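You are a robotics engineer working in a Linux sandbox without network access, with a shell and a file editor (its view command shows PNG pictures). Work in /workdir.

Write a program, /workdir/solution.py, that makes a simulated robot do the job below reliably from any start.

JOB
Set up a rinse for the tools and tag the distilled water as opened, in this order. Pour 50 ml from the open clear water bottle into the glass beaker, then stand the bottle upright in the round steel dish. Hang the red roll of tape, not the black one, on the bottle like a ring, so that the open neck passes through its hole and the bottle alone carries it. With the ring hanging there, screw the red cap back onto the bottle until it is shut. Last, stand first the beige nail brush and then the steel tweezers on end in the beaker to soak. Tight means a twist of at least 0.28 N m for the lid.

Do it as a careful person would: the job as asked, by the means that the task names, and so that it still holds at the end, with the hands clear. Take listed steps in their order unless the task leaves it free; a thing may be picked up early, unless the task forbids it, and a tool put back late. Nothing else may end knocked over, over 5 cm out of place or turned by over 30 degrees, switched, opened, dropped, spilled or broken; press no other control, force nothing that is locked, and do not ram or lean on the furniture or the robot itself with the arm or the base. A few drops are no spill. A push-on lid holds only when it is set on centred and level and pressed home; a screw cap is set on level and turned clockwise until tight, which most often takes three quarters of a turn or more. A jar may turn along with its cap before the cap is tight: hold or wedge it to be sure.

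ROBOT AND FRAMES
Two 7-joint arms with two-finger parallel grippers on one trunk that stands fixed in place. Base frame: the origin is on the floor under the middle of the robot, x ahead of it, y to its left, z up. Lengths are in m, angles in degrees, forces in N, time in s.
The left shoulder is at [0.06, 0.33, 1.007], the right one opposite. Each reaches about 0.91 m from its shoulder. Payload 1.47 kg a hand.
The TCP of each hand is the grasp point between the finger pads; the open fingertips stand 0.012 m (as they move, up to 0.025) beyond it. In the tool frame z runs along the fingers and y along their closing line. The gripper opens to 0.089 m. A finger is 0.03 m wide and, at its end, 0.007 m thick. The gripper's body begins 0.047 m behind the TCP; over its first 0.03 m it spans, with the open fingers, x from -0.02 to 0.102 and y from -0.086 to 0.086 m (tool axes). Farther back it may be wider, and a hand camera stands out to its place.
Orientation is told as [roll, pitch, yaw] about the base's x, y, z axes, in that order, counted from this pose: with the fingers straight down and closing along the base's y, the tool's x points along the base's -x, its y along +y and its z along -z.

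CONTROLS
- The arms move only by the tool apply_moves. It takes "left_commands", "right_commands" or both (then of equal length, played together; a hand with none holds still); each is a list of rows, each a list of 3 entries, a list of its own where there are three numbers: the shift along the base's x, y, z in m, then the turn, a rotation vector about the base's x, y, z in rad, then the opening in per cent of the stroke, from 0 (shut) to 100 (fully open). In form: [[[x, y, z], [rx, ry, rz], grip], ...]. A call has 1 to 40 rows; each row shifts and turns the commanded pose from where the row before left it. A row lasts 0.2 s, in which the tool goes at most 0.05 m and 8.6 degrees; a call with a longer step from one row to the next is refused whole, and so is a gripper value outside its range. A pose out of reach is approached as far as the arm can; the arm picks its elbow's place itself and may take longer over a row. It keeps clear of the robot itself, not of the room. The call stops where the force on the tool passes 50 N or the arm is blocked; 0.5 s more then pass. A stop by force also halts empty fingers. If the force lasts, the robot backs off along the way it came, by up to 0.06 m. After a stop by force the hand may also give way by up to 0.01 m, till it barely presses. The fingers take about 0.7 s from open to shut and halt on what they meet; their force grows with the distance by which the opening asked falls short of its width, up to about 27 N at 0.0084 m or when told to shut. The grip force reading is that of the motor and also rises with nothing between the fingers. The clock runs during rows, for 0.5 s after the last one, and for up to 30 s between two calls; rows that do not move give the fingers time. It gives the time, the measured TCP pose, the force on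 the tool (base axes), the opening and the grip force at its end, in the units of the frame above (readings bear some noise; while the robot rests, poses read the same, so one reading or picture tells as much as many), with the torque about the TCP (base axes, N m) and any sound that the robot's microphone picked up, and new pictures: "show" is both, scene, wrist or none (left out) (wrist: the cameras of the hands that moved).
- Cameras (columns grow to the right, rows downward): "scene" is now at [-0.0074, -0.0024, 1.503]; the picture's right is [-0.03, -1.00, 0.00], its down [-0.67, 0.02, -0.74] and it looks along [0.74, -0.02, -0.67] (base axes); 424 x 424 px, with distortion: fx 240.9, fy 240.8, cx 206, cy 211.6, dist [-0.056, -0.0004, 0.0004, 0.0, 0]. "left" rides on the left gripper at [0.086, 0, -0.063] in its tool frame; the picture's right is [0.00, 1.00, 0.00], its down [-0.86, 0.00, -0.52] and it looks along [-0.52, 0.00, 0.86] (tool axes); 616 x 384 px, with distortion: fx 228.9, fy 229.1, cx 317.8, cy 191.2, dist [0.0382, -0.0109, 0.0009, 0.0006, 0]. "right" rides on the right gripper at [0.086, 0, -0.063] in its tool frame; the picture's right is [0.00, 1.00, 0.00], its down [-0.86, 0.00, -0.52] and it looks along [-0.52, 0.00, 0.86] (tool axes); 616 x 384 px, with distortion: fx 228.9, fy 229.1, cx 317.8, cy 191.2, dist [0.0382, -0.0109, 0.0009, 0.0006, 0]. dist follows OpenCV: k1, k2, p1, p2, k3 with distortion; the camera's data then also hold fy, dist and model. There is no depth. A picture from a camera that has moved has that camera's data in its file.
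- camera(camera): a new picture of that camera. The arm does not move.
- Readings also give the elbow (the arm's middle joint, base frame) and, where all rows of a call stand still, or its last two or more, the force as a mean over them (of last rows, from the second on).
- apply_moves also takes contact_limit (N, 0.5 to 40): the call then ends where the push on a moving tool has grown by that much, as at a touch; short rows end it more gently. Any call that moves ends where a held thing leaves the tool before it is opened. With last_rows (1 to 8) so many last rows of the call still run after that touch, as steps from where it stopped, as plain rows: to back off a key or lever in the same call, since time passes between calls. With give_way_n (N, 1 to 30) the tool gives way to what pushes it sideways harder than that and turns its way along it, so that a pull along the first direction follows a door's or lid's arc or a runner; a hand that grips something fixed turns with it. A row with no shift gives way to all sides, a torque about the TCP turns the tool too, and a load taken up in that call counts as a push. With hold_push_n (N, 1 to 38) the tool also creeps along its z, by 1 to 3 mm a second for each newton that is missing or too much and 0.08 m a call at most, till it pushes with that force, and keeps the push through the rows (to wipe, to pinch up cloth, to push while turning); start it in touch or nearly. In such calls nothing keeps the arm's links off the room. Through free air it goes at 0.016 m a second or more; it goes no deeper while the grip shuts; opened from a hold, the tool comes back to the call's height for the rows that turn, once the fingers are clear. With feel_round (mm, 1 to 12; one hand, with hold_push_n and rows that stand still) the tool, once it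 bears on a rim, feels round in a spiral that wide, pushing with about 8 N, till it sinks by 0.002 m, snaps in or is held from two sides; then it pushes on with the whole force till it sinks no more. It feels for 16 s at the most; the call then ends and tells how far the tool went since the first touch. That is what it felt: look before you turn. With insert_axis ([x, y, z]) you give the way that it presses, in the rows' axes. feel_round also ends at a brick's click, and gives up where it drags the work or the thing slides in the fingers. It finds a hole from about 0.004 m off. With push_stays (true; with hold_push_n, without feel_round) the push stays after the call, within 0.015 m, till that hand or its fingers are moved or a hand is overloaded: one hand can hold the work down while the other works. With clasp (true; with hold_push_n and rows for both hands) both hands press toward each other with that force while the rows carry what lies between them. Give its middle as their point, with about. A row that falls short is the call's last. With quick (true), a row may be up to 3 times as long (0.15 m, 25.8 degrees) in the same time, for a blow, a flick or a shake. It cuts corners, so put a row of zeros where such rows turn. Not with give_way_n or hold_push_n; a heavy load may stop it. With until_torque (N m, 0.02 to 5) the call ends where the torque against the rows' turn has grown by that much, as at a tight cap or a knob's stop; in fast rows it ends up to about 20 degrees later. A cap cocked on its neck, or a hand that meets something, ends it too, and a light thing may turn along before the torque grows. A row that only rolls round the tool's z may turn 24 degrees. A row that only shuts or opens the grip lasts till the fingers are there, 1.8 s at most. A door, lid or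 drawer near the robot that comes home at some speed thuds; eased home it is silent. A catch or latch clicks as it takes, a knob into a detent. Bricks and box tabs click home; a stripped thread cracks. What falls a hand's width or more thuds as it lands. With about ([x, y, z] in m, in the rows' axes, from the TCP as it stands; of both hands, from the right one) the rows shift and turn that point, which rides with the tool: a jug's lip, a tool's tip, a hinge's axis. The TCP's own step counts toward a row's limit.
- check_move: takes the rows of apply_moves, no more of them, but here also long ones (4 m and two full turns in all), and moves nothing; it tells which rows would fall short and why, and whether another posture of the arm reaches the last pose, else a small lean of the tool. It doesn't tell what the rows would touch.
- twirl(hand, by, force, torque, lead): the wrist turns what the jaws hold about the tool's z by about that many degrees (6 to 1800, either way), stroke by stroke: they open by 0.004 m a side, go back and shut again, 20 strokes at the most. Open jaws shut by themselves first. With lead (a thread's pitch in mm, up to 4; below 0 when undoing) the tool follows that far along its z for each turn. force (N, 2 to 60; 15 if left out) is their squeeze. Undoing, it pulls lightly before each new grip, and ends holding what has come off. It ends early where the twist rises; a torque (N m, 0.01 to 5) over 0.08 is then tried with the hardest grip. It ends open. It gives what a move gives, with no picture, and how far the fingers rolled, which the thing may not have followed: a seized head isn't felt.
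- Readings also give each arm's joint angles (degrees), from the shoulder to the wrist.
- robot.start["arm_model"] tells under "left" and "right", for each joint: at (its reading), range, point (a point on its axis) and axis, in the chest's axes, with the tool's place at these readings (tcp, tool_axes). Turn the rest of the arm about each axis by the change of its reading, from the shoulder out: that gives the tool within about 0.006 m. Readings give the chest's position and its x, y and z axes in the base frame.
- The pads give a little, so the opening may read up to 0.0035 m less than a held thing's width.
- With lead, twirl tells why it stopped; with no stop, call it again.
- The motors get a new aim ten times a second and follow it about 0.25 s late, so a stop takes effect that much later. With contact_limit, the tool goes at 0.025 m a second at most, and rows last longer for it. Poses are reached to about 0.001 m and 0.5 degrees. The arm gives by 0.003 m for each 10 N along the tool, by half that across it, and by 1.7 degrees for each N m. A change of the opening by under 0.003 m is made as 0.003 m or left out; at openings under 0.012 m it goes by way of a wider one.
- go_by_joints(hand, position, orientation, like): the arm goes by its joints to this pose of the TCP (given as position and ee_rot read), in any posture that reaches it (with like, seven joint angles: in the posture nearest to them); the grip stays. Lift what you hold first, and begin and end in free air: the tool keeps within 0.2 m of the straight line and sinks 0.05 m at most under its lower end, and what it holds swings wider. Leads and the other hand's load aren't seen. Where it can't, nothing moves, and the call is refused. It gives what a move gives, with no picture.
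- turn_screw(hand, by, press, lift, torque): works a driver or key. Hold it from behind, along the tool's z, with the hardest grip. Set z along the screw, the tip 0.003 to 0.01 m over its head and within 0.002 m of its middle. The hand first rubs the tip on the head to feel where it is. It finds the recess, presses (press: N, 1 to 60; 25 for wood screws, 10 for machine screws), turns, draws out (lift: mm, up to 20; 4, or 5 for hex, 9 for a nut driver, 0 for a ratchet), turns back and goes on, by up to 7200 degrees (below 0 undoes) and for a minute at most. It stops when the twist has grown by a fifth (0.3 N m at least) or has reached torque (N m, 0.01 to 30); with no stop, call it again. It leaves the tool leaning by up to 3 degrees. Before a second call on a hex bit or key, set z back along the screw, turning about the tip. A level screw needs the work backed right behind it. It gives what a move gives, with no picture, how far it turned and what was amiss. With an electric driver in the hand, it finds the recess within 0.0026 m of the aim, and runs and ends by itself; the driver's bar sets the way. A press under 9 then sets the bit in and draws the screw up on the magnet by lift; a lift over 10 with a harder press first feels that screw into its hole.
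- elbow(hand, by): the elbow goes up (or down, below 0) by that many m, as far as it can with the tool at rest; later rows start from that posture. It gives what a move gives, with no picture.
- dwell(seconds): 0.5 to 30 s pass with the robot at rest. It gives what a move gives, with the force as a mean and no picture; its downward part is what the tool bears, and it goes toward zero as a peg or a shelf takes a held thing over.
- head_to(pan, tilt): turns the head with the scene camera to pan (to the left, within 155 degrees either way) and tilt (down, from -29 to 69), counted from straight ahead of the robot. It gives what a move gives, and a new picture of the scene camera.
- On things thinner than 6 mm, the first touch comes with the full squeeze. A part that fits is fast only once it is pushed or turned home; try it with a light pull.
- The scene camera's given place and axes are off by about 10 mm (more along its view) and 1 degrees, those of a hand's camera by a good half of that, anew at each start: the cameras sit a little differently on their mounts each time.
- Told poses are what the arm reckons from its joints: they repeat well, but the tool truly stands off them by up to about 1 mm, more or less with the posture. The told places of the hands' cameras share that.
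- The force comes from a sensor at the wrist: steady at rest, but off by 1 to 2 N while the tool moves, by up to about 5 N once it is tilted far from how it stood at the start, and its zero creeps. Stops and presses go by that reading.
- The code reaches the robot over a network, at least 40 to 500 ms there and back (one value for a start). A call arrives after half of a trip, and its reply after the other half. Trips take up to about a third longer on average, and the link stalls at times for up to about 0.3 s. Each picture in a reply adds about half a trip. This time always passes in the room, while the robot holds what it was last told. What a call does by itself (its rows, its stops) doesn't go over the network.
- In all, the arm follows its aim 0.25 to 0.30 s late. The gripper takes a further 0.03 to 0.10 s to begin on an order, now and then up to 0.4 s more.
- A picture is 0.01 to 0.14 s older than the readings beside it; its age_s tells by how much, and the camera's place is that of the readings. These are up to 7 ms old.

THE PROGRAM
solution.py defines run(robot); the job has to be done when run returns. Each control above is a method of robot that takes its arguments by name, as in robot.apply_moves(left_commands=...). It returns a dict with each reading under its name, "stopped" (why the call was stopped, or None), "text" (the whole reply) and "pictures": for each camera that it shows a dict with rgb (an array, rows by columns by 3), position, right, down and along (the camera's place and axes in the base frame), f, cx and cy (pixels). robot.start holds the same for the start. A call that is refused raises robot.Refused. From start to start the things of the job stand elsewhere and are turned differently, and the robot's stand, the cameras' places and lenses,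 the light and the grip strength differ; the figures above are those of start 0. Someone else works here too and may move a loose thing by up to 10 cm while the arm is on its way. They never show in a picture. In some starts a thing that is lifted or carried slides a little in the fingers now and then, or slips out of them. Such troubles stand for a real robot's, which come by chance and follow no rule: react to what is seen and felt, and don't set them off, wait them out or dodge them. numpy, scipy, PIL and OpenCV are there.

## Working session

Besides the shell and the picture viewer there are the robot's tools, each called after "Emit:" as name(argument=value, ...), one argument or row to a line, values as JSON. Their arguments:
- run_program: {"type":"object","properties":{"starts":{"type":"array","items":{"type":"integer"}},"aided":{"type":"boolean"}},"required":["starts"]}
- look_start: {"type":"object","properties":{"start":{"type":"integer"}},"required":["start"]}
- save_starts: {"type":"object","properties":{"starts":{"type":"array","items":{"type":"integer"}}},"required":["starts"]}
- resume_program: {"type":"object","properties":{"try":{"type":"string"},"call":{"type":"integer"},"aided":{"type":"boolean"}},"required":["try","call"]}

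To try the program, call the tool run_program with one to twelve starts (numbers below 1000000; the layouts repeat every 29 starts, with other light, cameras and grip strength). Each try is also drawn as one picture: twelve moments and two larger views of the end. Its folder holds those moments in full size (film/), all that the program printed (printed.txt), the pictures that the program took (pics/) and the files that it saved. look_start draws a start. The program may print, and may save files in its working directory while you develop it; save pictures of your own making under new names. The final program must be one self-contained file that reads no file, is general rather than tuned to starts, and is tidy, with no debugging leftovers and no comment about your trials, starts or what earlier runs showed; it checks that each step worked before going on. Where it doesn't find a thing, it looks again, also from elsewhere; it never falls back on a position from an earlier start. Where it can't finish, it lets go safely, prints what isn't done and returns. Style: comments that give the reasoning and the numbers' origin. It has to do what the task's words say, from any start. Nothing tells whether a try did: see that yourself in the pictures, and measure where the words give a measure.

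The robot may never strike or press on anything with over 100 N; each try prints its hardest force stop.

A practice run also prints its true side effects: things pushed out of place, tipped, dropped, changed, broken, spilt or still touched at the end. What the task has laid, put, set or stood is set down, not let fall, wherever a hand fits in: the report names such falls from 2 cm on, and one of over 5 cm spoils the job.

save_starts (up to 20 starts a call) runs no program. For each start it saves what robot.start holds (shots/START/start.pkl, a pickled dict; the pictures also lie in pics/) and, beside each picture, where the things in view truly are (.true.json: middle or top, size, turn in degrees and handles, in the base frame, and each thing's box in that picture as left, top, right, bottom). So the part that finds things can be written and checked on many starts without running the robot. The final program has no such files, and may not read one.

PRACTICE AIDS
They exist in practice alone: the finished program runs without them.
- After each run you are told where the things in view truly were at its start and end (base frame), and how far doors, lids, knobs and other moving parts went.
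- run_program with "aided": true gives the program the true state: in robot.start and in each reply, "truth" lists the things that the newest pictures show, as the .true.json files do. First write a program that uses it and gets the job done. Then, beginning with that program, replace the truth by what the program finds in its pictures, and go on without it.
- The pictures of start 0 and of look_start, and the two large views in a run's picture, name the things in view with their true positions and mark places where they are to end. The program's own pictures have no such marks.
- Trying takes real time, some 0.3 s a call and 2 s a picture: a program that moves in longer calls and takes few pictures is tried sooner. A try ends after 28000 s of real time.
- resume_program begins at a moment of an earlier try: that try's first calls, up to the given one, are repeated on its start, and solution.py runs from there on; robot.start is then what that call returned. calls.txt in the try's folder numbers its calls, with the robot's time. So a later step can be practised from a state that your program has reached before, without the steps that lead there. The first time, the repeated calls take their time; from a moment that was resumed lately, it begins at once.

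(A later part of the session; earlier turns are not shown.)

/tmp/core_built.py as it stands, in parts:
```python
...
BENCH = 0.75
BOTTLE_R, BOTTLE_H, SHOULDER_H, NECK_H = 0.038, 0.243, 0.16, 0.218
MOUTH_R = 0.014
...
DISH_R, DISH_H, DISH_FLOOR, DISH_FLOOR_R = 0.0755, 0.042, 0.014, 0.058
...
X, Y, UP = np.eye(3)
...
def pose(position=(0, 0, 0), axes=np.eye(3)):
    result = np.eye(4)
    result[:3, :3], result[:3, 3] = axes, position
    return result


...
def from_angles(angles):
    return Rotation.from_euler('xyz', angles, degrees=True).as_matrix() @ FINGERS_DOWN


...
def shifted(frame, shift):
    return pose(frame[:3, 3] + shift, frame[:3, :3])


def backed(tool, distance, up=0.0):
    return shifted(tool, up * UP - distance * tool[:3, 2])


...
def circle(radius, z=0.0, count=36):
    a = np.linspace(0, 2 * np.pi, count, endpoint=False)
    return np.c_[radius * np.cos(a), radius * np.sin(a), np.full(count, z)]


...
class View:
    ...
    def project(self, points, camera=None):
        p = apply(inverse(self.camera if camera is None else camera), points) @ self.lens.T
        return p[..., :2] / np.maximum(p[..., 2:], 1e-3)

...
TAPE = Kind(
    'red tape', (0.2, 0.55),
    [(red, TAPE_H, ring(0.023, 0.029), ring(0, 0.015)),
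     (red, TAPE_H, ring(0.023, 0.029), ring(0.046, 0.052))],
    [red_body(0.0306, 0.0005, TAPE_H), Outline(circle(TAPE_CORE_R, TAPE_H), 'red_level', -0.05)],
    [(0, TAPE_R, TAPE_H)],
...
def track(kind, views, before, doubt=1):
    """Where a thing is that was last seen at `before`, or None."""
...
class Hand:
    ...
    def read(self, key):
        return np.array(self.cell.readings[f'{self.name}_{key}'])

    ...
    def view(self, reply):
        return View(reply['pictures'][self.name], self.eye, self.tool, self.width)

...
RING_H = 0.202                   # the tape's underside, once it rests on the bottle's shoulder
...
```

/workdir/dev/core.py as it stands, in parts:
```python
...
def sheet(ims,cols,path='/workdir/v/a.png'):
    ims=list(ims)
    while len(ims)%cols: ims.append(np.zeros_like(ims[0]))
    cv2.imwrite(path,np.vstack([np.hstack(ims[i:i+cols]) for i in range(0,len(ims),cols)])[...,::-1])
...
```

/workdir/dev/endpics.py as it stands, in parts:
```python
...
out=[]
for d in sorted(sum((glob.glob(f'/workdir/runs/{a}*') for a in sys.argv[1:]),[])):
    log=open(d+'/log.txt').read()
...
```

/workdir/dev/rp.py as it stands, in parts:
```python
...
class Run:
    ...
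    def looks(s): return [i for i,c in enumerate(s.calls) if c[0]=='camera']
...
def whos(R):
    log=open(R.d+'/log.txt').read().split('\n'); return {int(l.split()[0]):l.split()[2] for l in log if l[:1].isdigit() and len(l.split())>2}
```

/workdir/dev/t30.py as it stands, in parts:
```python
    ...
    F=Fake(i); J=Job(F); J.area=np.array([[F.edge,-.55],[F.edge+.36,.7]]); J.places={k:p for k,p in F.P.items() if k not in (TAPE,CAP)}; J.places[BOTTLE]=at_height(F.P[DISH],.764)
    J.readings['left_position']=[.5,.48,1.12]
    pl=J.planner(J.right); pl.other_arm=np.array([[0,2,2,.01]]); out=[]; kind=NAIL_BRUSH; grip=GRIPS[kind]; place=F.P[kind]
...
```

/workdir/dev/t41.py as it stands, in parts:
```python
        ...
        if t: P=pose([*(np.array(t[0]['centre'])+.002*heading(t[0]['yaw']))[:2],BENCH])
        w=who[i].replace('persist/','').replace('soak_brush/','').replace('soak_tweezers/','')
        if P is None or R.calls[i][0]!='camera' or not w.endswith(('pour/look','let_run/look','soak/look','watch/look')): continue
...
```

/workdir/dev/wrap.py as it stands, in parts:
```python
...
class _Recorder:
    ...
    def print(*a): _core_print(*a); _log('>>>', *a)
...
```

View /workdir/v/a.png

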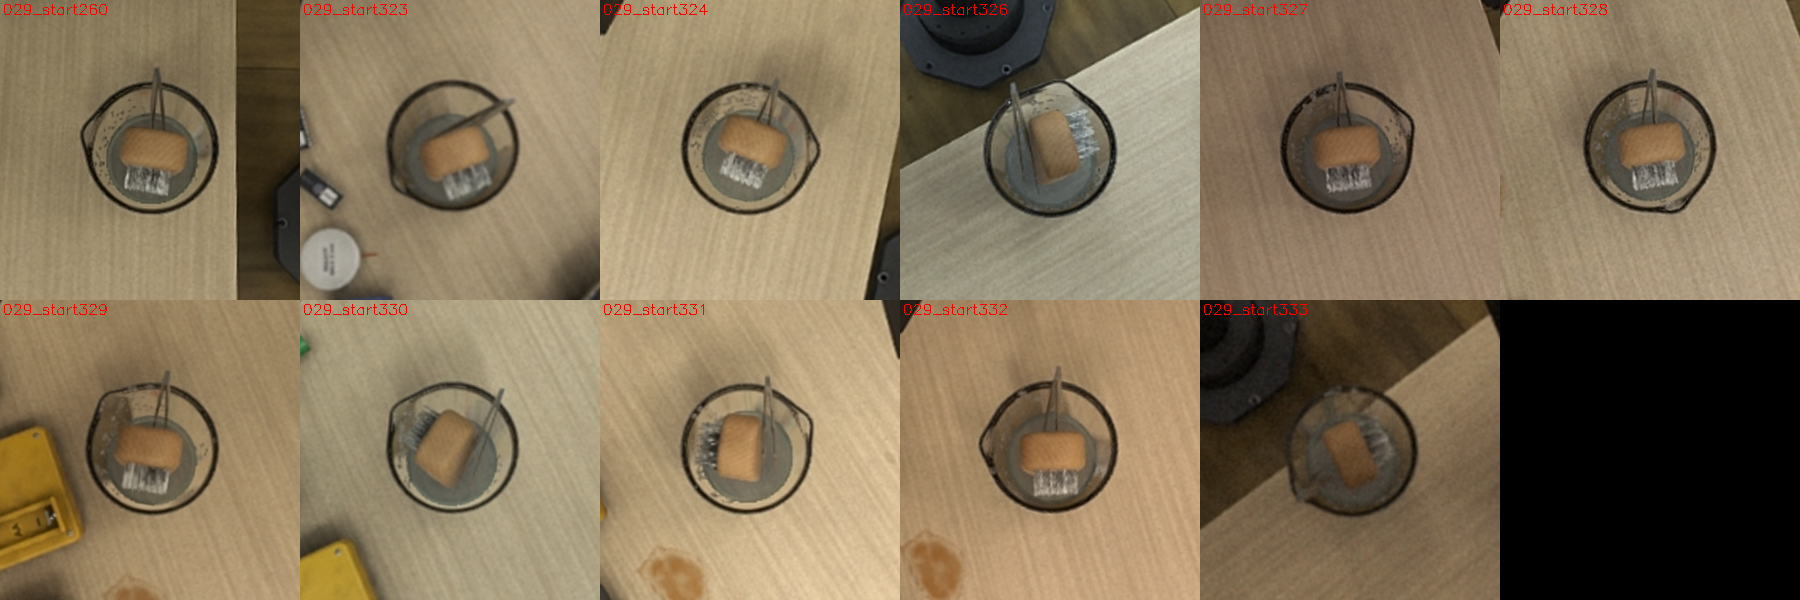

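```bash
cd /workdir/dev; grep -E -A3 '^[0-9]+ .*(stand_bottle|hold_bottle|screw_cap/look|lower_on)' ../runs/029_start327/log.txt | grep -vE 'can_reach|^--|cand|fit beaker' | sed -E 's/persist\///; s/ q\[.*\]//' | cut -c1-150 | head -90; grep -E 'fit dish' ../runs/029_start327/log.txt | head -3
```

```text
83 149.6 stand_bottle/set_in_dish/go/move r (568.4,270.5,1004.7) x^2.4 w70.5 F[-0.5,-0.5,-2.4]
85 152.7 stand_bottle/set_in_dish/watch/go/move l (410.4,271.3,1006.0) x^104.1 w88.8 F[-0.4,0.5,-0.7]
86 0.0 stand_bottle/set_in_dish/watch/look left
      fit dish 0.97 at (569.2,273.0,770.0) lean 0.0 d(1.0,0.7,0.0)
87 0.0 stand_bottle/set_in_dish/look right
      fit bottle 0.61 at (567.2,271.3,985.8) lean 0.4 d(0.0,0.0,0.0)
      fit bottle 0.94 at (570.2,271.5,986.5) lean 0.4 d(3.1,0.2,0.7)
      fit bottle 0.95 at (570.3,271.6,986.6) lean 0.3 d(3.4,0.9,0.8)
88 154.8 stand_bottle/set_in_dish/move r (567.8,271.8,943.7) x^3.0 w70.5 F[-0.2,-0.4,-2.2]
89 0.0 stand_bottle/set_in_dish/look left
      fit dish 1.00 at (568.8,272.3,770.0) lean 0.0 d(-0.4,-0.6,0.0)
90 0.0 stand_bottle/set_in_dish/look right
      fit bottle 0.82 at (569.5,273.4,925.3) lean 0.2 d(0.0,0.0,0.0)
      fit bottle 0.93 at (569.4,273.2,926.1) lean 0.2 d(-0.0,-0.2,0.8)
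      fit bottle 0.94 at (569.4,273.3,926.2) lean 0.5 d(0.1,0.3,0.8)
91 158.5 stand_bottle/set_in_dish/touch r (567.9,271.6,904.8) x^3.0 w70.5 F[-0.3,-0.2,-0.8] STOP stopped in row 12 (right hand): the force on the tool
92 159.6 stand_bottle/set_in_dish/deliver/release/move r (567.9,271.6,904.8) x^3.0 w88.8 F[0.0,-0.3,-0.7]
93 161.7 stand_bottle/set_in_dish/deliver/back_out/move r (523.7,149.0,898.1) x^3.1 w88.8 F[-0.4,-0.2,-0.8]
94 0.0 stand_bottle/verify/look right
95 0.0 stand_bottle/verify/seen/look left
      fit bottle 0.60 at (571.2,278.9,885.5) lean 0.0 d(1.4,5.2,0.0)
97 166.7 hang_tape/take/reach_for/close_in/park/go/move r (560.2,-440.1,1100.0) x^90.0 w88.8 F[0.2,0.5,-0.2]
110 186.5 hang_tape/lower_on_neck/move l (571.3,275.3,1041.0) x^89.5 w62.1 F[0.1,0.5,-0.6]
111 0.0 hang_tape/lower_on_neck/look left
      fit red tape 0.97 at (572.0,274.4,1025.7) lean 0.4 d(-0.0,-0.0,-0.0)
      fit red tape 0.98 at (571.6,273.9,1025.9) lean 0.4 d(-0.3,-0.5,0.2)
      fit red tape 0.98 at (571.6,273.9,1025.8) lean 0.4 d(-0.3,-0.5,0.1)
112 187.7 hang_tape/lower_on_neck/move l (571.8,274.8,1036.0) x^89.9 w62.1 F[0.2,0.3,-0.6]
113 193.3 hang_tape/lower_on_neck/touch l (571.7,274.9,991.6) x^89.6 w62.1 F[-0.4,0.8,0.1] STOP stopped in row 25 (left hand): the force on the tool c
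114 194.7 hang_tape/deliver/release/move l (571.8,274.9,991.6) x^89.6 w88.8 F[-0.1,0.5,-0.2]
115 197.0 hang_tape/deliver/back_out/move l (571.7,325.5,1072.0) x^89.6 w88.8 F[0.2,0.4,-0.6]
116 0.0 hang_tape/verify/look left
128 0.0 screw_cap/look left
      fit cap 0.65 at (537.8,241.1,1059.0) lean 0.1 d(0.0,0.0,-0.0)
      fit cap 1.00 at (540.3,241.1,1059.9) lean 0.1 d(2.5,0.0,0.9)
      fit cap 1.00 at (540.4,241.2,1060.1) lean 1.3 d(2.8,0.2,1.0)
130 222.4 screw_cap/hold_bottle/go/move r (527.2,152.9,904.6) x^0.3 w88.8 F[0.0,-0.1,-0.7]
131 0.0 screw_cap/hold_bottle/look left
      fit cap 1.00 at (540.4,241.2,1059.7) lean 0.1 d(-0.0,-0.0,0.0)
      fit cap 1.00 at (540.5,241.2,1059.9) lean 0.1 d(0.1,-0.1,0.3)
      fit cap 1.00 at (540.5,241.2,1060.1) lean 1.2 d(0.3,0.1,0.4)
132 224.2 screw_cap/hold_bottle/move r (547.2,210.5,873.7) x^0.3 w88.8 F[0.1,0.0,-1.1]
133 227.9 screw_cap/hold_bottle/touch r (572.6,276.5,874.4) x^0.0 w88.8 F[-0.1,0.0,-0.7]
134 229.6 screw_cap/hold_bottle/seize/move r (572.6,276.5,874.8) x^0.0 w70.5 F[-0.2,-0.1,-0.3]
135 0.0 screw_cap/look left
      fit cap 1.00 at (540.6,241.0,1060.0) lean 0.1 d(-0.0,0.0,-0.0)
      fit cap 1.00 at (540.2,240.8,1059.5) lean 0.1 d(-0.4,-0.2,-0.6)
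      fit cap 1.00 at (540.2,240.9,1059.6) lean 1.7 d(-0.2,0.1,-0.4)
136 231.6 screw_cap/lower_on_neck/move l (576.9,274.1,1048.9) x^89.8 w34.3 F[0.3,0.5,-0.6]
137 0.0 screw_cap/lower_on_neck/look left
      fit cap 0.85 at (579.1,275.5,1026.9) lean 0.4 d(0.0,-0.0,0.0)
      fit cap 0.84 at (579.4,275.4,1027.1) lean 0.4 d(0.3,-0.1,0.2)
      fit cap 0.83 at (579.5,275.5,1027.4) lean 2.9 d(0.7,0.4,0.6)
138 232.8 screw_cap/lower_on_neck/move l (575.5,274.6,1044.2) x^90.2 w34.3 F[0.3,0.3,-0.3]
139 234.5 screw_cap/lower_on_neck/touch l (575.8,274.7,1040.0) x^90.2 w34.3 F[0.0,0.5,0.1] STOP stopped in row 5 (left hand): the force on the tool ch
140 240.9 screw_cap l (575.6,274.2,1025.1) x^90.1 w34.3 F[0.1,0.9,0.2] STOP stopped in row 2 (left hand): it sank and bears again, or is held from two
141 267.3 screw_cap/tighten l (577.0,274.6,1023.4) x^90.4 w51.3 F[0.2,0.5,-0.5] rolled 264.0 strokes 4 STOP the twist at the wrist rose to the torque 
142 268.4 screw_cap/deliver/release/move l (577.0,274.6,1023.4) x^90.4 w60.5 F[0.3,0.5,-0.4]
      fit dish 0.97 at (568.2,272.3,770.0) lean 0.0 d(-3.8,-3.7,0.0)
      fit dish 0.23 at (857.8,-325.7,770.0) lean 0.0 d(-0.2,0.3,-0.0)
      fit dish 0.11 at (801.2,391.4,770.0) lean 0.0 d(1.2,-2.6,-0.0)
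```

```bash
cd /workdir/dev; export OMP_NUM_THREADS=1 OPENBLAS_NUM_THREADS=1; cat > t129.py <<'E'
# the neck as seen just before the cap is set on; green: mouth where the cap ended, after screwing
from t89 import *
out=[]; N=[]
for d in sorted(sum((glob.glob(f'/workdir/runs/{a}*') for a in sys.argv[1:]),[])):
    log=open(d+'/log.txt').read()
    if 'tighten' not in log: continue
    R=Run(d); W=whos(R); t=min(i for i in W if 'tighten' in W[i]); i=max(j for j in R.looks() if j<t and 'lower_on' not in W[j]); v=R.view(i)
    r=R.state[t]; tool=pose(r['left_position'],from_angles(r['left_ee_rot'])); c=backed(tool,-0.02)[:3,3]
    b=pose([*c[:2],BENCH+DISH_FLOOR])
    ring=track(TAPE,[v],shifted(b,RING_H*UP))
    k=min(j for j in W if j>i and 'touch' in W[j]); feel='sank' in [l for l in log.split('\n') if l.startswith(f'{k+1} ')][0]
    print(d[-12:],'ring-final',(ring[:2,3]-c[:2])*1000,'feel' if feel else '')
    g=np.linspace(-.04,.04,300); P=b[:3,3]+BOTTLE_H*UP+g[None,:,None]*X-g[:,None,None]*Y
    im=cv2.remap(v.rgb,v.project(P).astype(np.float32),None,cv2.INTER_CUBIC)
    for p in circle(MOUTH_R,0,18): cv2.circle(im,(int(150+p[0]/.04*150),int(150-p[1]/.04*150)),1,(0,255,0),-1)
    for p in circle(MOUTH_R,0,18)+np.r_[ring[:2,3]-c[:2],0]: cv2.circle(im,(int(150+p[0]/.04*150),int(150-p[1]/.04*150)),1,(0,255,255),-1)
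    cv2.putText(im,d[-3:]+' feel'*feel,(2,14),0,.5,(255,255,0)); out.append(im)
    N.append(dict(run=d,i=i,c=c,ring=ring,feel=feel))
pickle.dump(N,open('/tmp/neck.pkl','wb')); sheet(out[:24],6)
E
python3 t129.py 020 021 025 029
```

```text
020_start248 ring-final [0.95 0.98] 
020_start249 ring-final [ 1.53 -1.63] feel
020_start250 ring-final [2.81 0.  ] feel
020_start251 ring-final [ 1.62 -1.24] feel
020_start252 ring-final [-1.01  0.97] 
020_start253 ring-final [-1.48  2.12] feel
020_start254 ring-final [0.74 0.78] 
020_start257 ring-final [0.89 0.36] 
021_start258 ring-final [ 0.78 -0.32] 
021_start259 ring-final [-0.38  0.17] 
021_start260 ring-final [-0.01  0.08] 
021_start261 ring-final [0.38 0.75] 
025_start301 ring-final [0.16 0.14] 
025_start302 ring-final [-0.04  1.21] 
025_start303 ring-final [ 0.32 -0.22] 
029_start260 ring-final [-0.91  0.56] 
029_start323 ring-final [0.51 1.04] 
029_start324 ring-final [-0.66 -1.29] 
029_start326 ring-final [ 1.55 -1.55] feel
029_start327 ring-final [1.82 1.17] feel
029_start328 ring-final [-1.75 -1.09] feel
029_start329 ring-final [-0.74  1.3 ] 
029_start330 ring-final [-1.36  0.25] 
029_start331 ring-final [-0.69 -1.83] feel
029_start332 ring-final [-1.74  0.94] 
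029_start333 ring-final [ 0.64 -0.92] 
```

View /workdir/v/a.png

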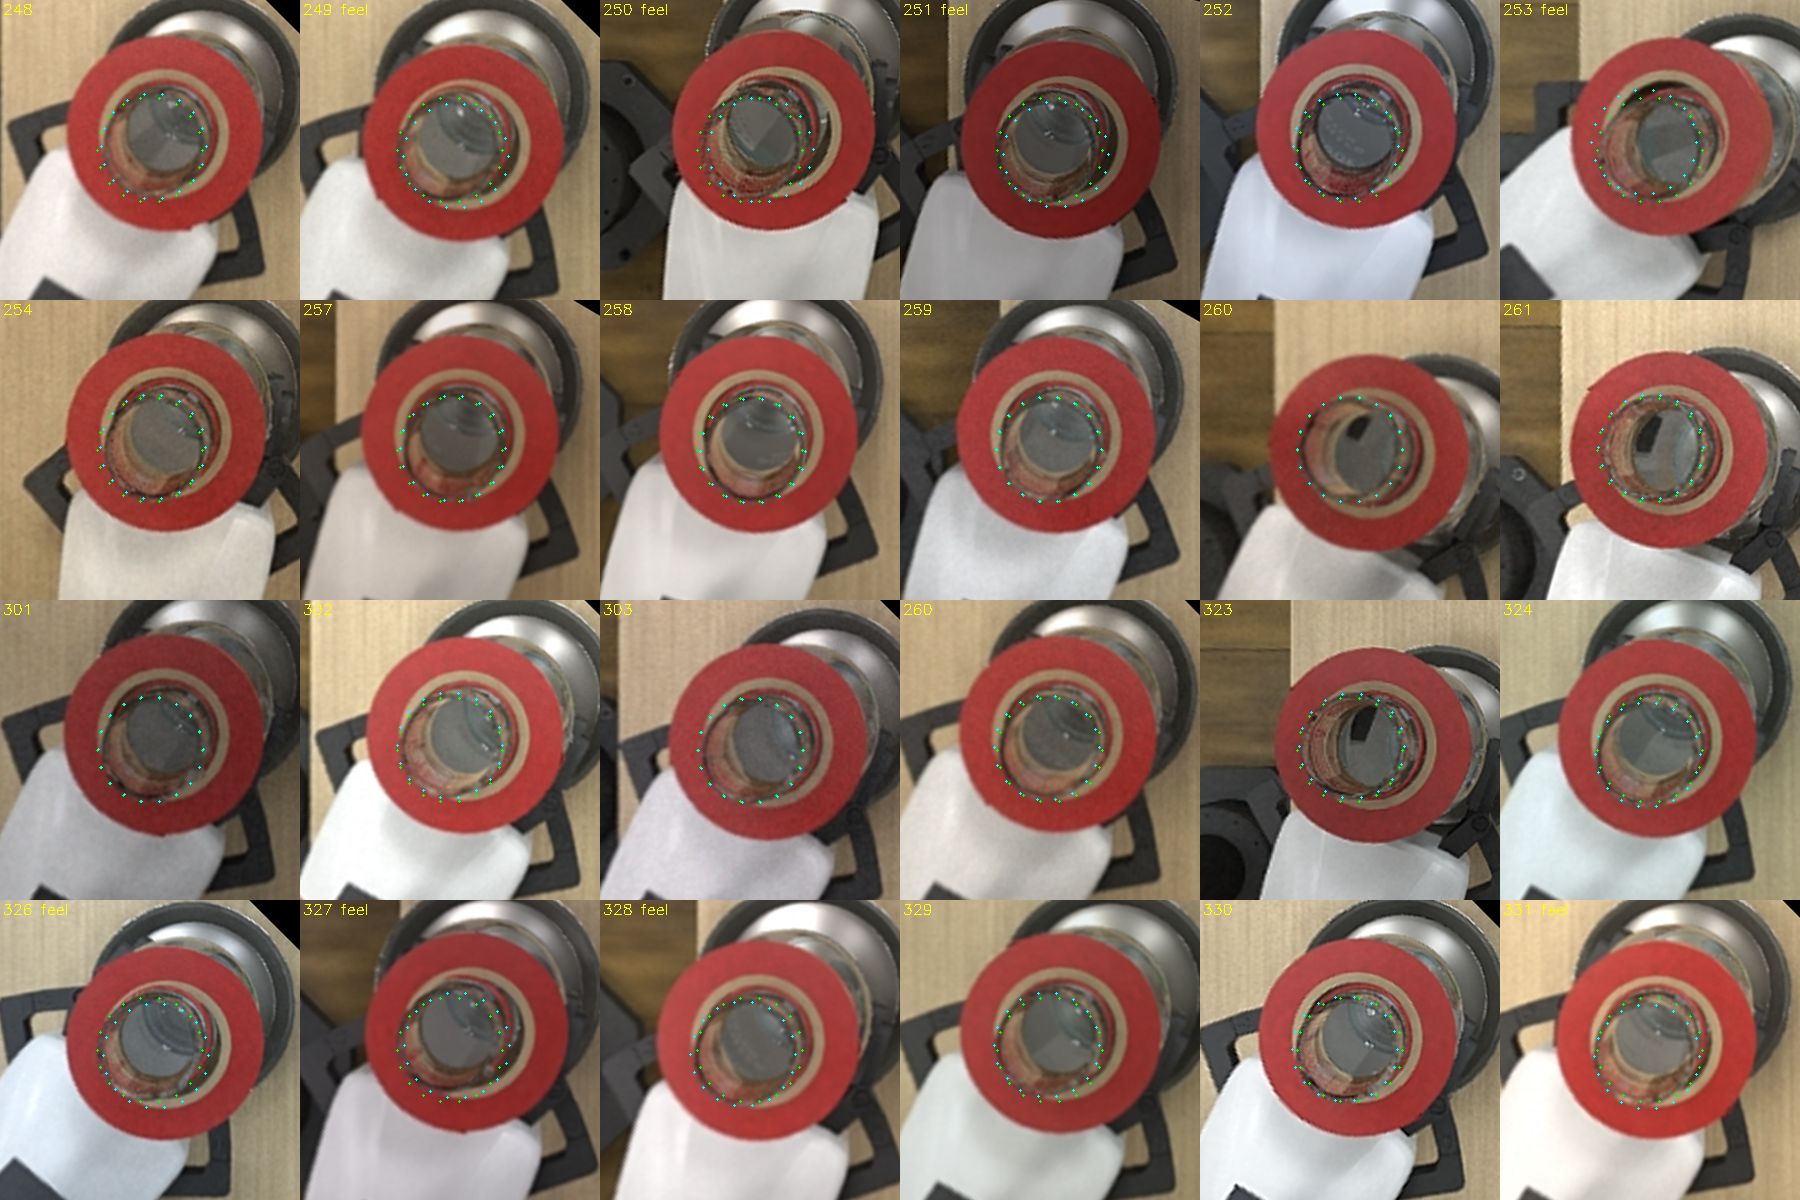

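```bash
cd /workdir; sed -n '150,$p' src/b_camera.py; cat src/d_arm.py
```

```text
    return steps[1:-1][best] + fraction * (steps[1] - steps[0]), peaks[rows, best]


def gauss_newton(residuals, x, spread):
    """One least-squares step. Both the residuals and x / spread count as unit normal errors."""
    r = residuals(x)
    slopes = np.stack([(residuals(x + 0.01 * d) - r) / 0.01 for d in np.diag(spread)], 1)
    return x - spread * np.linalg.solve(slopes.T @ slopes + np.eye(len(x)),
                                        slopes.T @ r + x / spread)


def match_features(views):
    """Points of the bench seen in several views: each sighting's point, view and ray."""
    sift = cv2.SIFT_create(1500, contrastThreshold=0.02, enable_precise_upscale=True)
    rays, codes = [], []
    for view in views:
        keys, code = sift.detectAndCompute(cv2.cvtColor(view.rgb, cv2.COLOR_RGB2GRAY), None)
        sharp = np.array([k.size < 12 for k in keys])
        rays.append(view.rays(np.array([k.pt for k in keys]))[sharp])
        codes.append(np.sqrt(code / code.sum(1, keepdims=True))[sharp])
    first = np.cumsum([0] + [len(r) for r in rays])
    pairs = []
    for i, one in enumerate(views):
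        for j, other in enumerate(views[:i]):
            likeness = codes[i] @ codes[j].T
            b, best = likeness.argmax(1), likeness.max(1)
            mutual = likeness.argmax(0)[b] == np.arange(len(b))
            likeness[np.arange(len(b)), b] = -1
            a = np.nonzero(mutual & (1 - best < 0.64 * (1 - likeness.max(1))))[0]   # ratio 0.8
            b = b[a]
            # Keep the pairs whose rays meet near the bench, within twice the cameras' error.
            u, v = rays[i][a] @ one.told[:3, :3].T, rays[j][b] @ other.told[:3, :3].T
            base, normal = other.told[:3, 3] - one.told[:3, 3], np.cross(u, v)
            s, t = ((np.cross(base, w) * normal).sum(1) / ((normal ** 2).sum(1) + 1e-12)
                    for w in (v, u))
            point = one.told[:3, 3] + u * s[:, None]
            miss = np.linalg.norm(u * s[:, None] - base - v * t[:, None], axis=1)
            good = ((miss < 0.025) & (abs(point[:, 2] - BENCH - 0.07) < 0.13)
                    & (np.minimum(s, t) > 0.15) & (np.maximum(s, t) < 0.8))
            pairs.append(np.c_[a[good] + first[i], b[good] + first[j]])
    pairs = np.vstack(pairs)
    graph = coo_matrix((np.ones(len(pairs)), pairs.T), (first[-1], first[-1]))
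    label = connected_components(graph, directed=False)[1]
    seen_in = np.repeat(np.arange(len(views)), np.diff(first))
    sightings = np.bincount(label)
    distinct = np.bincount(np.unique(np.c_[label, seen_in], axis=0)[:, 0])
    keep = ((sightings >= 2) & (sightings == distinct))[label]
    return np.unique(label[keep], return_inverse=True)[1], seen_in[keep], np.vstack(rays)[keep]


def finger_outline():
    """Points on the outline of the open fingers, in tool axes, and points just outside it.

    The figures are the edges as they show in calibrated pictures: the pad's end and its lower
    edge, then the end and the outer edge of the face toward the camera.
    """
    edges = [([9.5, 44.15, 10.1], [-8.5, 44.15, 10.1], [0, 0, 1], 8),
             ([-14.3, 44.15, 3.2], [-14.3, 44.15, -16.8], [-1, 0, 0], 10),
             ([15.5, 47, 9.55], [15.5, 49.5, 9.55], [0, 0, 1], 3),
             ([15.5, 51.31, 5.2], [15.5, 51.31, -1.8], [0, 1, 0], 5)]
    points = np.vstack([np.linspace(a, b, n) for a, b, _, n in edges])
    outside = points + np.vstack([[out] * n for _, _, out, n in edges])
    along = points + np.vstack([[unit(np.subtract(b, a))] * n for a, b, _, n in edges])
    return [np.vstack([p, p * [1, -1, 1]]) / 1000 for p in (points, along, outside)]


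def calibrate(views):
    """Find how the two cameras really sit on their hands, from views with open fingers.

    The rays to each matched point must meet, and each camera must see its own fingers where
    they are. The first fixes the far field, the second the near field where the grasps happen.
    """
    eyes = list(dict.fromkeys(view.eye for view in views))
    owner = np.array([eyes.index(view.eye) for view in views])
    point, seen_in, rays = match_features(views)
    told = np.array([view.told for view in views])
    focal = views[0].lens[0, 0]

    def misses(x, weight):
        # Besides the two mounts, each view has its own small error: that of the arm's pose.
        six = x[:12].reshape(2, 6)[owner] + x[12:].reshape(-1, 6)
        origin = (told[:, :3, 3] + np.einsum('vij,vj->vi', told[:, :3, :3], six[:, :3]))[seen_in]
        axes = (told[:, :3, :3] @ Rotation.from_rotvec(six[:, 3:]).as_matrix())[seen_in]
        d = unit(np.einsum('nij,nj->ni', axes, rays))
        across = (np.eye(3) - d[:, :, None] * d[:, None]) * weight[:, None, None]
        terms = np.concatenate([across, across @ origin[..., None]], 2).reshape(-1, 12)
        sums = np.stack([np.bincount(point, t) for t in terms.T], 1).reshape(-1, 3, 4)
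        places = np.linalg.solve(sums[..., :3] + 1e-9 * np.eye(3), sums[..., 3:])[..., 0]
        local = np.einsum('nij,ni->nj', axes, places[point] - origin)
        return (local[:, :2] / local[:, 2:] - rays[:, :2]) * focal, local[:, 2]

    def finger_edges(k, x, reach):
        # The brightest of all views shows the black fingers against a light ground.
        own = [view for view in views if view.eye is eyes[k]]
        view, camera = own[-1], own[-1].told @ nudge(x[6 * k:6 * k + 6])
        points, along, outside = (apply(view.tool, p) for p in finger_outline())
        pixels = view.project(points, camera)
        normals = unit(view.project(along, camera) - pixels)[:, ::-1] * [1, -1]
        normals *= np.sign(((view.project(outside, camera) - pixels) * normals).sum(1))[:, None]
        dark = -np.max([v.rgb.mean(2, dtype=np.float32) for v in own], 0)
        offsets, strength = edge_offsets(dark, pixels, normals, reach)
        target = pixels + offsets[:, None] * normals
        trust = (strength > 15) / np.sqrt(1 + (offsets / (0.4 * reach)) ** 2)
        return lambda x: trust * ((view.project(
            points, view.told @ nudge(x[6 * k:6 * k + 6])) - target) * normals).sum(1)

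    spread = np.r_[np.tile([0.004, 0.004, 0.008] + [0.008] * 3, 2),
                   np.tile([0.0004] * 3 + [0.0007] * 3, len(views))]
    x, weight = np.zeros(len(spread)), np.ones(len(point))
    # Each round tolerates less (px). The fingers join in once they are near enough to be found.
    for scale, reach in ((4, 0), (2, 0), (1, 14), (1, 9), (0.6, 5), (0.4, 3), (0.4, 3), (0.4, 3)):
        miss, depth = misses(x, weight)
        trust = 1 / (1 + (miss ** 2).sum(1) / scale ** 2) ** (1 if scale > 0.5 else 2)
        weight = trust * (0.4 / np.maximum(depth, 0.1)) ** 2 + 1e-6
        fingers = [finger_edges(k, x, reach) for k in range(2) if reach]
        x = gauss_newton(lambda x: np.concatenate(
            [(misses(x, weight)[0] * np.sqrt(trust)[:, None]).ravel()] + [f(x) for f in fingers]) / 0.3,
            x, spread)
    for k, eye in enumerate(eyes):
        eye.mount = nudge(x[6 * k:6 * k + 6])
    return int((np.linalg.norm(misses(x, weight)[0], axis=1) < 0.5).sum())


def learn_wood(views):
    """Most of the bench within the arms' reach is bare, so its median colour is the wood's."""
    grid = np.stack(np.meshgrid(np.arange(0.5, 0.76, 0.005), np.arange(-0.45, 0.6, 0.005),
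                                [BENCH]), -1).reshape(-1, 3)
    for eye in {view.eye for view in views}:
        colours = []
        for view in (v for v in views if v.eye is eye):
            pixels = view.project(grid)
            colours.append(sample(view.rgb, pixels)[sample(view.clear, pixels) > 0.99])
        colours = np.vstack(colours).astype(np.float32) + 1
        level = colours.mean(1, keepdims=True)
        eye.wood = np.median(colours / level, 0) * np.median(level)


# ------------------------------------------------------------------------------- the arm model
# Bodies are sets of spheres (x, y, z, radius); obstacles are upright columns (x, y, radius, top).

NO_SPHERES = np.zeros((0, 4))
PALM = np.array([[0, y, -0.073, 0.026] for y in (-0.026, 0, 0.026)]
                + [[0, y, -0.115, 0.035] for y in (-0.015, 0.015)]
                + [[0, 0, z, 0.045] for z in (-0.16, -0.21, -0.26)]
                + [[0.09, 0, -0.08, 0.027], [0.06, 0, -0.11, 0.012],      # the camera on its stalk
                   [-0.042, 0, -0.108, 0.026]])                           # the box opposite it
POSTS = np.array([[-0.03, 0, 0.08, 1.6], [0.06, 0.33, 0.06, 1.07], [0.06, -0.33, 0.06, 1.07]])
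CLUTTER = 0.03               # the small things that lie about near the job are lower than this
HIGH = 1.12                  # a TCP up here carries the tools well over everything


def finger_spheres(width):
    tip, inner = tip_reach(width), width / 2
    one = np.array([[x, inner + 0.0035, tip - 0.004, 0.004] for x in (-0.011, 0.011)]
                   + [[x, inner + 0.0065, tip - 0.022, 0.007] for x in (-0.009, 0.009)]
                   + [[0, inner + 0.008, tip - 0.048, 0.014],
                      [0, 0.048 + 0.337 * width, tip - 0.083, 0.012]])
    return np.vstack([one, one * [1, -1, 1, 1]])


def placed(frames, spheres):
    """Spheres given in a frame's own axes, for one frame or a stack of them."""
    centres = spheres[:, :3] @ np.swapaxes(frames[..., :3, :3], -1, -2) + frames[..., None, :3, 3]
    return np.concatenate([centres, np.broadcast_to(spheres[:, 3:], centres.shape[:-1] + (1,))], -1)


def column_gap(spheres, columns):
    if not len(columns) or not spheres.shape[-2]:
        return np.ones(spheres.shape[:-2])
    s = spheres[..., None, :]
    out = np.hypot(s[..., 0] - columns[:, 0], s[..., 1] - columns[:, 1]) - columns[:, 2]
    over = s[..., 2] - columns[:, 3]
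    gap = np.where((out > 0) & (over > 0), np.hypot(out, over), np.maximum(out, over))
    return (gap - s[..., 3]).min((-1, -2))


def sphere_gap(spheres, others):
    squares = ((spheres[..., :3] ** 2).sum(-1)[..., None] + (others[:, :3] ** 2).sum(-1)
               - 2 * spheres[..., :3] @ others[:, :3].T)
    return (np.sqrt(np.maximum(squares, 0)) - spheres[..., 3:] - others[:, 3]).min((-1, -2))


class Arm:
    """Forward and inverse kinematics, for many postures at once."""

    def __init__(self, start, name):
        model = start['arm_model'][name]
        chest = pose(start['chest position'], np.array(start['chest axes']).T)
        self.at = np.radians(model['at'])
        self.points = apply(chest, np.array(model['point']))
        self.axes = unit(np.array(model['axis']) @ chest[:3, :3].T)
        self.tool = chest @ pose(
            model['tcp'], Rotation.from_matrix(np.array(model['tool_axes']).T).as_matrix())
        self.twists = np.zeros((7, 4, 4))
        for twist, axis, point in zip(self.twists, self.axes, self.points):
            twist[:3, :3] = np.cross(np.eye(3), axis)
            twist[:3, 3] = -np.cross(axis, point)
        # The elbow is straight at 23 degrees, and folds the arm onto itself beyond about 160.
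        limits = np.array(model['range'], float) + [3, -3]
        limits[3], limits[5, 1] = (28, 162), 150
        self.low, self.high = np.radians(limits).T
        # Beyond these, the shoulder is turned over or the wrist is bent backward.
        limits[0, 0], limits[2, 1], limits[5, 0] = -45, 45, 0
        self.easy = np.radians(limits).T

    def forward(self, q):
        """The tool's pose, and each joint's point and axis."""
        frame, points, axes = np.eye(4), [], []
        for twist, point, axis, angle in zip(self.twists, self.points, self.axes, (q - self.at).T):
            angle = angle[:, None, None]
            frame = frame @ (np.eye(4) + np.sin(angle) * twist + (1 - np.cos(angle)) * (twist @ twist))
            points.append(frame[:, :3, :3] @ point + frame[:, :3, 3])
            axes.append(frame[:, :3, :3] @ axis)
        return frame @ self.tool, np.stack(points, 1), np.stack(axes, 1)

    def solve(self, targets, q, steps):
        """Damped least-norm steps toward the targets, which is how the rows move the arm too."""
        free = np.ones(q.shape)
        for step in range(steps + 1):
            tool, points, axes = self.forward(q)
            spin = 0.5 * np.cross(tool[:, :3, :3], targets[:, :3, :3], axis=1).sum(2)
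            error = np.c_[targets[:, :3, 3] - tool[:, :3, 3], 0.3 * spin]
            reached = np.linalg.norm(error, axis=1) < 0.001
            if step == steps or (step and reached.all()):
                return q, reached & (np.einsum('nij,nij->n', tool[:, :3, :3], targets[:, :3, :3]) > 2)
            slopes = np.concatenate([np.cross(axes, tool[:, None, :3, 3] - points), 0.3 * axes], 2)
            slopes *= free[..., None]
            change = (slopes @ np.linalg.solve(np.swapaxes(slopes, 1, 2) @ slopes + 1e-4 * np.eye(6),
                                               error[..., None]))[..., 0]
            change /= np.maximum(1, abs(change).max(1, keepdims=True) / 0.5)
            # A joint that has run into its limit sits the next step out.
            q, wanted = np.clip(q + change, self.low, self.high), q + change
            free = np.where(q == wanted, 1.0, 0.02)

    def links(self, q):
        """Spheres over the upper arm, the elbow, the forearm and the wrist."""
        points = self.forward(q.reshape(-1, 7))[1]
        shoulder, elbow, wrist = points[:, 0], points[:, 3], points[:, 5]
        centres = [(shoulder + elbow) / 2] + [elbow + s * (wrist - elbow) for s in np.linspace(0, 1, 5)]
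        radii = np.broadcast_to([[0.06], [0.07], [0.06], [0.06], [0.06], [0.055]], (len(points), 6, 1))
        return np.concatenate([np.stack(centres, 1), radii], 2).reshape(*q.shape[:-1], 6, 4)


# ------------------------------------------------------------------------------ planning moves

CHANCE = np.random.default_rng(0)    # each plan draws anew, so that a second one differs from the first


@dataclass
class Leg:
    """A straight move to a pose. `near` names the things that the hand is meant to come up to."""
    tool: np.ndarray
    width: float
    load: np.ndarray = None  # spheres in tool axes
    near: tuple = ()


@dataclass
class Option:
    """One way of doing something: its legs, how much it is disliked, and the caller's note."""
    legs: list
    cost: float = 0.0
    note: object = None


@dataclass
class Way:
    """How to get to an option's first pose: by rows through `via`, or by way of a new posture."""
    cost: float
    option: Option
    via: list = None
    posture: np.ndarray = None


def between(a, b, step=0.035, degrees=14):
    """Poses along the straight move from a to b, without a itself."""
    shift, spin = difference(a, b)
    count = int(np.ceil(max(np.linalg.norm(shift) / step,
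                            np.degrees(np.linalg.norm(spin)) / degrees, 1e-6)))
    shares = np.arange(1, count + 1)[:, None] / count
    poses = np.tile(np.eye(4), (count, 1, 1))
    poses[:, :3, :3] = Rotation.from_rotvec(shares * spin).as_matrix() @ a[:3, :3]
    poses[:, :3, 3] = a[:3, 3] + shares * shift
    return poses


def tightness(gap, had=1.0):
    """The cost of passing this closely: none beyond 3 cm, and ruled out under 2 mm.

    An arm that `had` little room to begin with may move on, only not closer still.
    """
    gap = gap + max(0.03 - had, 0) * (gap > had - 0.001)
    return np.where(gap < 0.002, np.inf, 2 * np.clip(1 - gap / 0.03, 0, 1) ** 2)


class Planner:
    """Weighs moves of one arm against the bench, the things on it and the other arm."""

    def __init__(self, arm, other_arm, columns, corner, loose):
        self.arm, self.other_arm, self.columns = arm, other_arm, columns
        self.corner = corner     # where the bench's front edge meets its right one
        self.loose = loose       # the spheres of a load that could be picked up again after a fall

    def columns_but(self, near=()):
        return np.vstack([NO_SPHERES] + [c for kind, c in self.columns.items() if kind not in near])

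    def bench_gap(self, spheres):
        out = self.corner[0] - spheres[..., 0]
        over = spheres[..., 2] - BENCH - CLUTTER
        gap = np.where((out > 0) & (over > 0), np.hypot(out, over), np.maximum(out, over))
        return (gap - spheres[..., 3]).min(-1)

    def hand_gap(self, poses, leg):
        """How much room the hand and its load have at each pose."""
        tips = np.vstack([finger_spheres(leg.width), NO_SPHERES if leg.load is None else leg.load])
        body = placed(poses, np.vstack([PALM, tips]))
        low = body[..., :len(PALM), :] if leg.near else body
        return np.min([column_gap(body, self.columns_but(leg.near)), self.bench_gap(low) + 0.01,
                       column_gap(body, POSTS), sphere_gap(body, self.other_arm) - 0.005], 0)

    def link_gap(self, q):
        links = self.arm.links(q)
        return np.min([column_gap(links, self.columns_but()), self.bench_gap(links),
                       column_gap(links[..., :4, :], POSTS[:1]), column_gap(links[..., 4:, :], POSTS),
                       sphere_gap(links, self.other_arm) - 0.01], 0) - 0.005

    def blindness(self, eye, point):
        """The cost of looking past the other arm, or past a thing that is not the one looked at."""
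        line = np.c_[eye + np.linspace(0, 1, 15)[:, None] * (point - eye), np.zeros(15)]
        columns = self.columns_but()
        columns = columns[np.linalg.norm(columns[:, :2] - point[:2], axis=1) > 0.05]
        return 2 * ramp(-min(sphere_gap(line, self.other_arm), column_gap(line, columns)), -0.04, 0.02)

    def peril(self, poses):
        """The cost of carrying the load along the poses: by how far it would fall if it slipped.

        It bounces about as far as its top has fallen, which near an edge means the floor.
        """
        if not len(self.loose):
            return 0.0
        load = placed(poses, self.loose)
        top = (load[..., 2] + load[..., 3]).max(-1) - BENCH
        inside = (load[..., :2].mean(-2) - self.corner).min(-1)
        return 0.3 * (top + BENCH * ramp(1.5 * top - inside, 0.05, 0.25)).sum()

    def low_roads(self, here, tool):
        """Ways toward a pose that keep the load low, and perhaps level, until it is nearly there."""
        if not len(self.loose):
            return []
        now, then = placed(here, self.loose), placed(tool, self.loose)
        low = max((now[:, 2] - now[:, 3]).min(), BENCH + CLUTTER + 0.015)
        climb, roads = (then[:, 2] - then[:, 3]).min() - low, []
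        *_, z, w = Rotation.from_matrix(tool[:3, :3] @ here[:3, :3].T).as_quat()
        level = turn(UP, 2 * np.degrees(np.arctan2(z, w))) @ here[:3, :3]      # the turn's level part
        middle = self.loose[:, :3].mean(0)
        for aside in (-60, 0, 60) if climb > 0.04 else ():
            foot = shifted(tool, climb * (0.7 * heading(bearing(here[:3, 3] - tool[:3, 3]) + aside) - UP))
            roads += [[foot], [at_height(pose(apply(foot, middle) - level @ middle, level), here[2, 3]), foot]]
        return roads

    def path(self, start, legs):
        """The poses along the legs, and the least room that the hand has on the way."""
        poses, gap = [start[None]], 1.0
        for leg in legs:
            poses.append(between(poses[-1][-1], leg.tool))
            gap = min(gap, self.hand_gap(poses[-1], leg).min())
        return np.concatenate(poses), gap

    def follow(self, paths, q, had=1.0):
        """Follow each path from its posture. Returns the costs and the last postures."""
        length = max(map(len, paths))
        poses = np.stack([path[np.minimum(np.arange(length), len(path) - 1)] for path in paths])
        postures, cost = [q], np.zeros(len(q))
        for k in range(1, length):
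            live = np.isfinite(cost) & (k < np.array([len(path) for path in paths]))
            q = q.copy()
            if live.any():
                q[live], reached = self.arm.solve(poses[live, k], q[live], 7)
                cost[live] += np.where(reached, 0, np.inf)
            postures.append(q)
        postures = np.stack(postures, 1)
        live = np.isfinite(cost)
        if live.any():
            way = postures[live]
            margin = np.degrees(np.minimum(way - self.arm.low, self.arm.high - way)[:, 1:].min((1, 2)))
            jump = np.degrees(abs(np.diff(way, axis=1)).max((1, 2)))     # large near a singularity
            odd = np.maximum(self.arm.easy[0] - way, way - self.arm.easy[1]).max(1).clip(0, 0.5).sum(1)
            cost[live] += (np.clip(1 - margin / 20, 0, 1) ** 2 + np.clip(jump / 20 - 1, 0, None) + 2 * odd
                           + tightness(self.link_gap(way).min(1), had))
        return cost, q

    def gate(self, tool):
        """A pose high over the given one, and near enough for the wrist to get up there."""
        high = at_height(tool, max(tool[2, 3], HIGH))
        wrist = backed(high, 0.247)[:3, 3] - self.arm.points[0]
        room = np.sqrt(max(0.6 ** 2 - wrist[2] ** 2, 0.09))
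        return shifted(high, -unit(wrist * [1, 1, 0]) * max(np.hypot(*wrist[:2]) - room, 0))

    def stretch(self, option):
        """The cost of having the wrist near the end of its reach."""
        wrists = np.array([backed(leg.tool, 0.247)[:3, 3] for leg in option.legs])
        far = np.linalg.norm(wrists - self.arm.points[0], axis=1).max()
        return np.inf if far > 0.76 else 10 * max(far - 0.62, 0)

    def shortlist(self, options, count=20):
        """The options that leave the hand the most room, each with its cost."""
        rated = [(option.cost + self.stretch(option) + tightness(gap) + self.peril(poses), option)
                 for option in options for poses, gap in [self.path(option.legs[0].tool, option.legs)]]
        rated = sorted((r for r in rated if np.isfinite(r[0])), key=lambda r: r[0])
        return rated[:count]

    def by_rows(self, here, q, rated):
        """Ways that keep the arm's posture."""
        ways, paths = [], []
        for cost, option in rated:
            entry = option.legs[0]
            rest = self.path(entry.tool, option.legs[1:])[0][1:]
            had = self.hand_gap(here[None], Leg(here, entry.width, entry.load))[0]
            rise = shifted(here, max(entry.tool[2, 3] - here[2, 3], 0.05) * UP)
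            for extra, via in ((0, []), (0.15, [rise]), (0.15, [self.gate(entry.tool)]),
                               (0.3, [self.gate(here), self.gate(entry.tool)]),
                               (0.4, [rise, self.gate(here), self.gate(entry.tool)]),
                               *((0, road) for road in self.low_roads(here, entry.tool))):
                poses, gap = self.path(here, [Leg(tool, entry.width, entry.load)
                                              for tool in via + [entry.tool]])
                extra += tightness(gap, had) + self.peril(poses)
                if np.isfinite(extra):
                    paths.append(np.concatenate([poses, rest]))
                    ways.append(Way(cost + extra + 0.01 * len(paths[-1]), option, via=via))
        if ways:
            costs, _ = self.follow(paths, np.tile(q, (len(ways), 1)), self.link_gap(q))
            for way, cost in zip(ways, costs):
                way.cost += cost
        return [way for way in ways if np.isfinite(way.cost)]

    def by_joints(self, here, q, rated, seeds=28):
        """Ways that begin with a swing into a new posture, high over the option's first pose."""
        starts = []
        for cost, option in rated:
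            entry = option.legs[0]
            gate = self.gate(entry.tool)
            poses, gap = self.path(gate, [Leg(gate, entry.width, entry.load)] + option.legs)
            if gap >= 0.002:
                peril = self.peril(self.path(here, [replace(entry, tool=tool) for tool in
                                                    (self.gate(here), gate, entry.tool)])[0])
                starts.append((cost + peril + 0.01 * len(poses), option, poses))
        if not starts:
            return []
        index = np.repeat(np.arange(len(starts)), seeds)
        guesses = CHANCE.uniform(*self.arm.easy, (len(index), 7))
        postures, reached = self.arm.solve(np.stack([starts[i][2][0] for i in index]), guesses, 25)
        reached &= postures[:, 5] > -0.35        # go_by_joints shuns a wrist that is bent far backward
        index, postures = index[reached], postures[reached]
        if not len(index):
            return []
        costs, ends = self.follow([starts[i][2] for i in index], postures)
        elbow_height = self.arm.links(ends)[:, 1, 2]
        costs += 0.5 + 0.12 * abs(postures - q).max(1) + 3 * np.clip(1.1 - elbow_height, 0, None)
        return [Way(starts[i][0] + cost, starts[i][1], posture=posture)
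                for i, cost, posture in zip(index, costs, postures)
                if np.isfinite(cost) and abs(posture - q).max() > 0.3]

    def joint_route(self, start, goal, leg):
        """Postures from one to the other, by way of a third where the direct swing is not clear.

        Each swing also meets go_by_joints' own bounds, so that it has no reason to go round.
        """
        spread = np.linspace(0.1, 1, 150)[:, None] * CHANCE.normal(size=(150, 7))
        middles = np.clip((start + goal) / 2 + spread, self.arm.low + 0.1, self.arm.high - 0.1)
        shares = np.linspace(0, 1, 13)[:, None]

        def roomy(gap, least):
            """A swing that begins with less room than this has to gain it quickly."""
            return (gap > np.minimum(least, gap[:, :1] - 0.01 + 0.12 * shares.T)).all(1)

        def clear(a, b):
            q = a[:, None] + shares * (b - a)[:, None]
            poses = self.arm.forward(q.reshape(-1, 7))[0].reshape(*q.shape[:2], 4, 4)
            p = poses[..., :3, 3]
            line = p[:, :1] + shares * (p[:, -1:] - p[:, :1])
            return ((np.linalg.norm(p - line, axis=2).max(1) < 0.19)
                    & (p[..., 2].min(1) > np.minimum(p[:, 0, 2], p[:, -1, 2]) - 0.045)
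                    & roomy(self.hand_gap(poses, leg), 0.03) & roomy(self.link_gap(q), 0.01))

        if clear(start[None], goal[None])[0]:
            return [goal]
        good = clear(np.tile(start, (150, 1)), middles) & clear(middles, np.tile(goal, (150, 1)))
        return [middles[np.argmax(good)], goal] if good.any() else None
```

```bash
cd /workdir; cat build.sh; cat src/*.py > /tmp/all.py; awk '{ if (length($0)>110) c++; if (length($0)>m) m=length($0); if (length($0)>100) d++ } END {print "over110",c,"over100",d,"max",m, NR}' /tmp/all.py; python3 - <<'E'
import ast,re
s=open('/tmp/all.py').read(); t=ast.parse(s)
names=set()
for n in ast.walk(t):
    if isinstance(n,(ast.FunctionDef,ast.ClassDef)): names.add(n.name)
    if isinstance(n,ast.Name) and isinstance(n.ctx,ast.Store): names.add(n.id)
    if isinstance(n,ast.Attribute) and isinstance(n.ctx,ast.Store): names.add(n.attr)
    if isinstance(n,ast.alias): names.add(n.asname or n.name)
    if isinstance(n,ast.arg): names.add(n.arg)
loads={n.id for n in ast.walk(t) if isinstance(n,ast.Name) and isinstance(n.ctx,ast.Load)}|{n.attr for n in ast.walk(t) if isinstance(n,ast.Attribute) and isinstance(n.ctx,ast.Load)}|{n.value for n in ast.walk(t) if isinstance(n,ast.Constant) and isinstance(n.value,str)}
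print(sorted(names-loads))
E
grep -n "def swing" -A28 src/e_hand.py
```

```text
#!/bin/sh
# ./build.sh dev -> with the logging wrapper; ./build.sh -> the final program
cd /workdir; cat src/*.py > solution.py
[ "$1" = dev ] && cat dev/wrap.py >> solution.py
python3 -c "import ast;ast.parse(open('/workdir/solution.py').read())"; wc -l solution.py
over110 6 over100 88 max 113 2377
['BEAKER_WALL', 'TAPE_HOLE_R', 'run']
329:    def swing(self, hand, planner, posture):
330-        """Change the arm's posture, up in free air. Returns whether there was a route to try."""
331-        leg = hand.leg(planner.gate(hand.tool))
332-        poses, gap = planner.path(hand.tool, [leg])
333-        (cost,), (start,) = planner.follow([poses], hand.posture[None], planner.link_gap(hand.posture))
334-        rises = np.isfinite(cost + tightness(gap, planner.hand_gap(poses[:1], leg)[0]))
335-        route = planner.joint_route(start if rises else hand.posture, posture, leg)
336-        if route is None:
337-            return False
338-        if rises and len(poses) > 2:
339-            hand.move(leg.tool)
340-        for q in route:
341-            tool = hand.arm.forward(q[None])[0][0]
342-            try:
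343-                reply = hand.command('go_by_joints', hand=hand.name, position=tool[:3, 3].tolist(),
344-                                     orientation=to_angles(tool[:3, :3]).tolist(),
345-                                     like=np.degrees(q).tolist())
346-            except Refusal:
347-                break
348-            if reply['stopped']:
349-                raise Trouble(f'the {hand.name} arm was stopped: {reply["stopped"]}')
350-        return True
351-
352-    def park(self, hand):
353-        """Take a hand up and out to its own side, where it is in nobody's way."""
354-        side = 1 if hand is self.left else -1
355-        if hand.tool[1, 3] * side > 0.4 and hand.tool[2, 3] > 1.05 and not hand.way_out:
356-            return
357-        options = [Option([hand.leg(pose([x, side * y, z], axes))])
```

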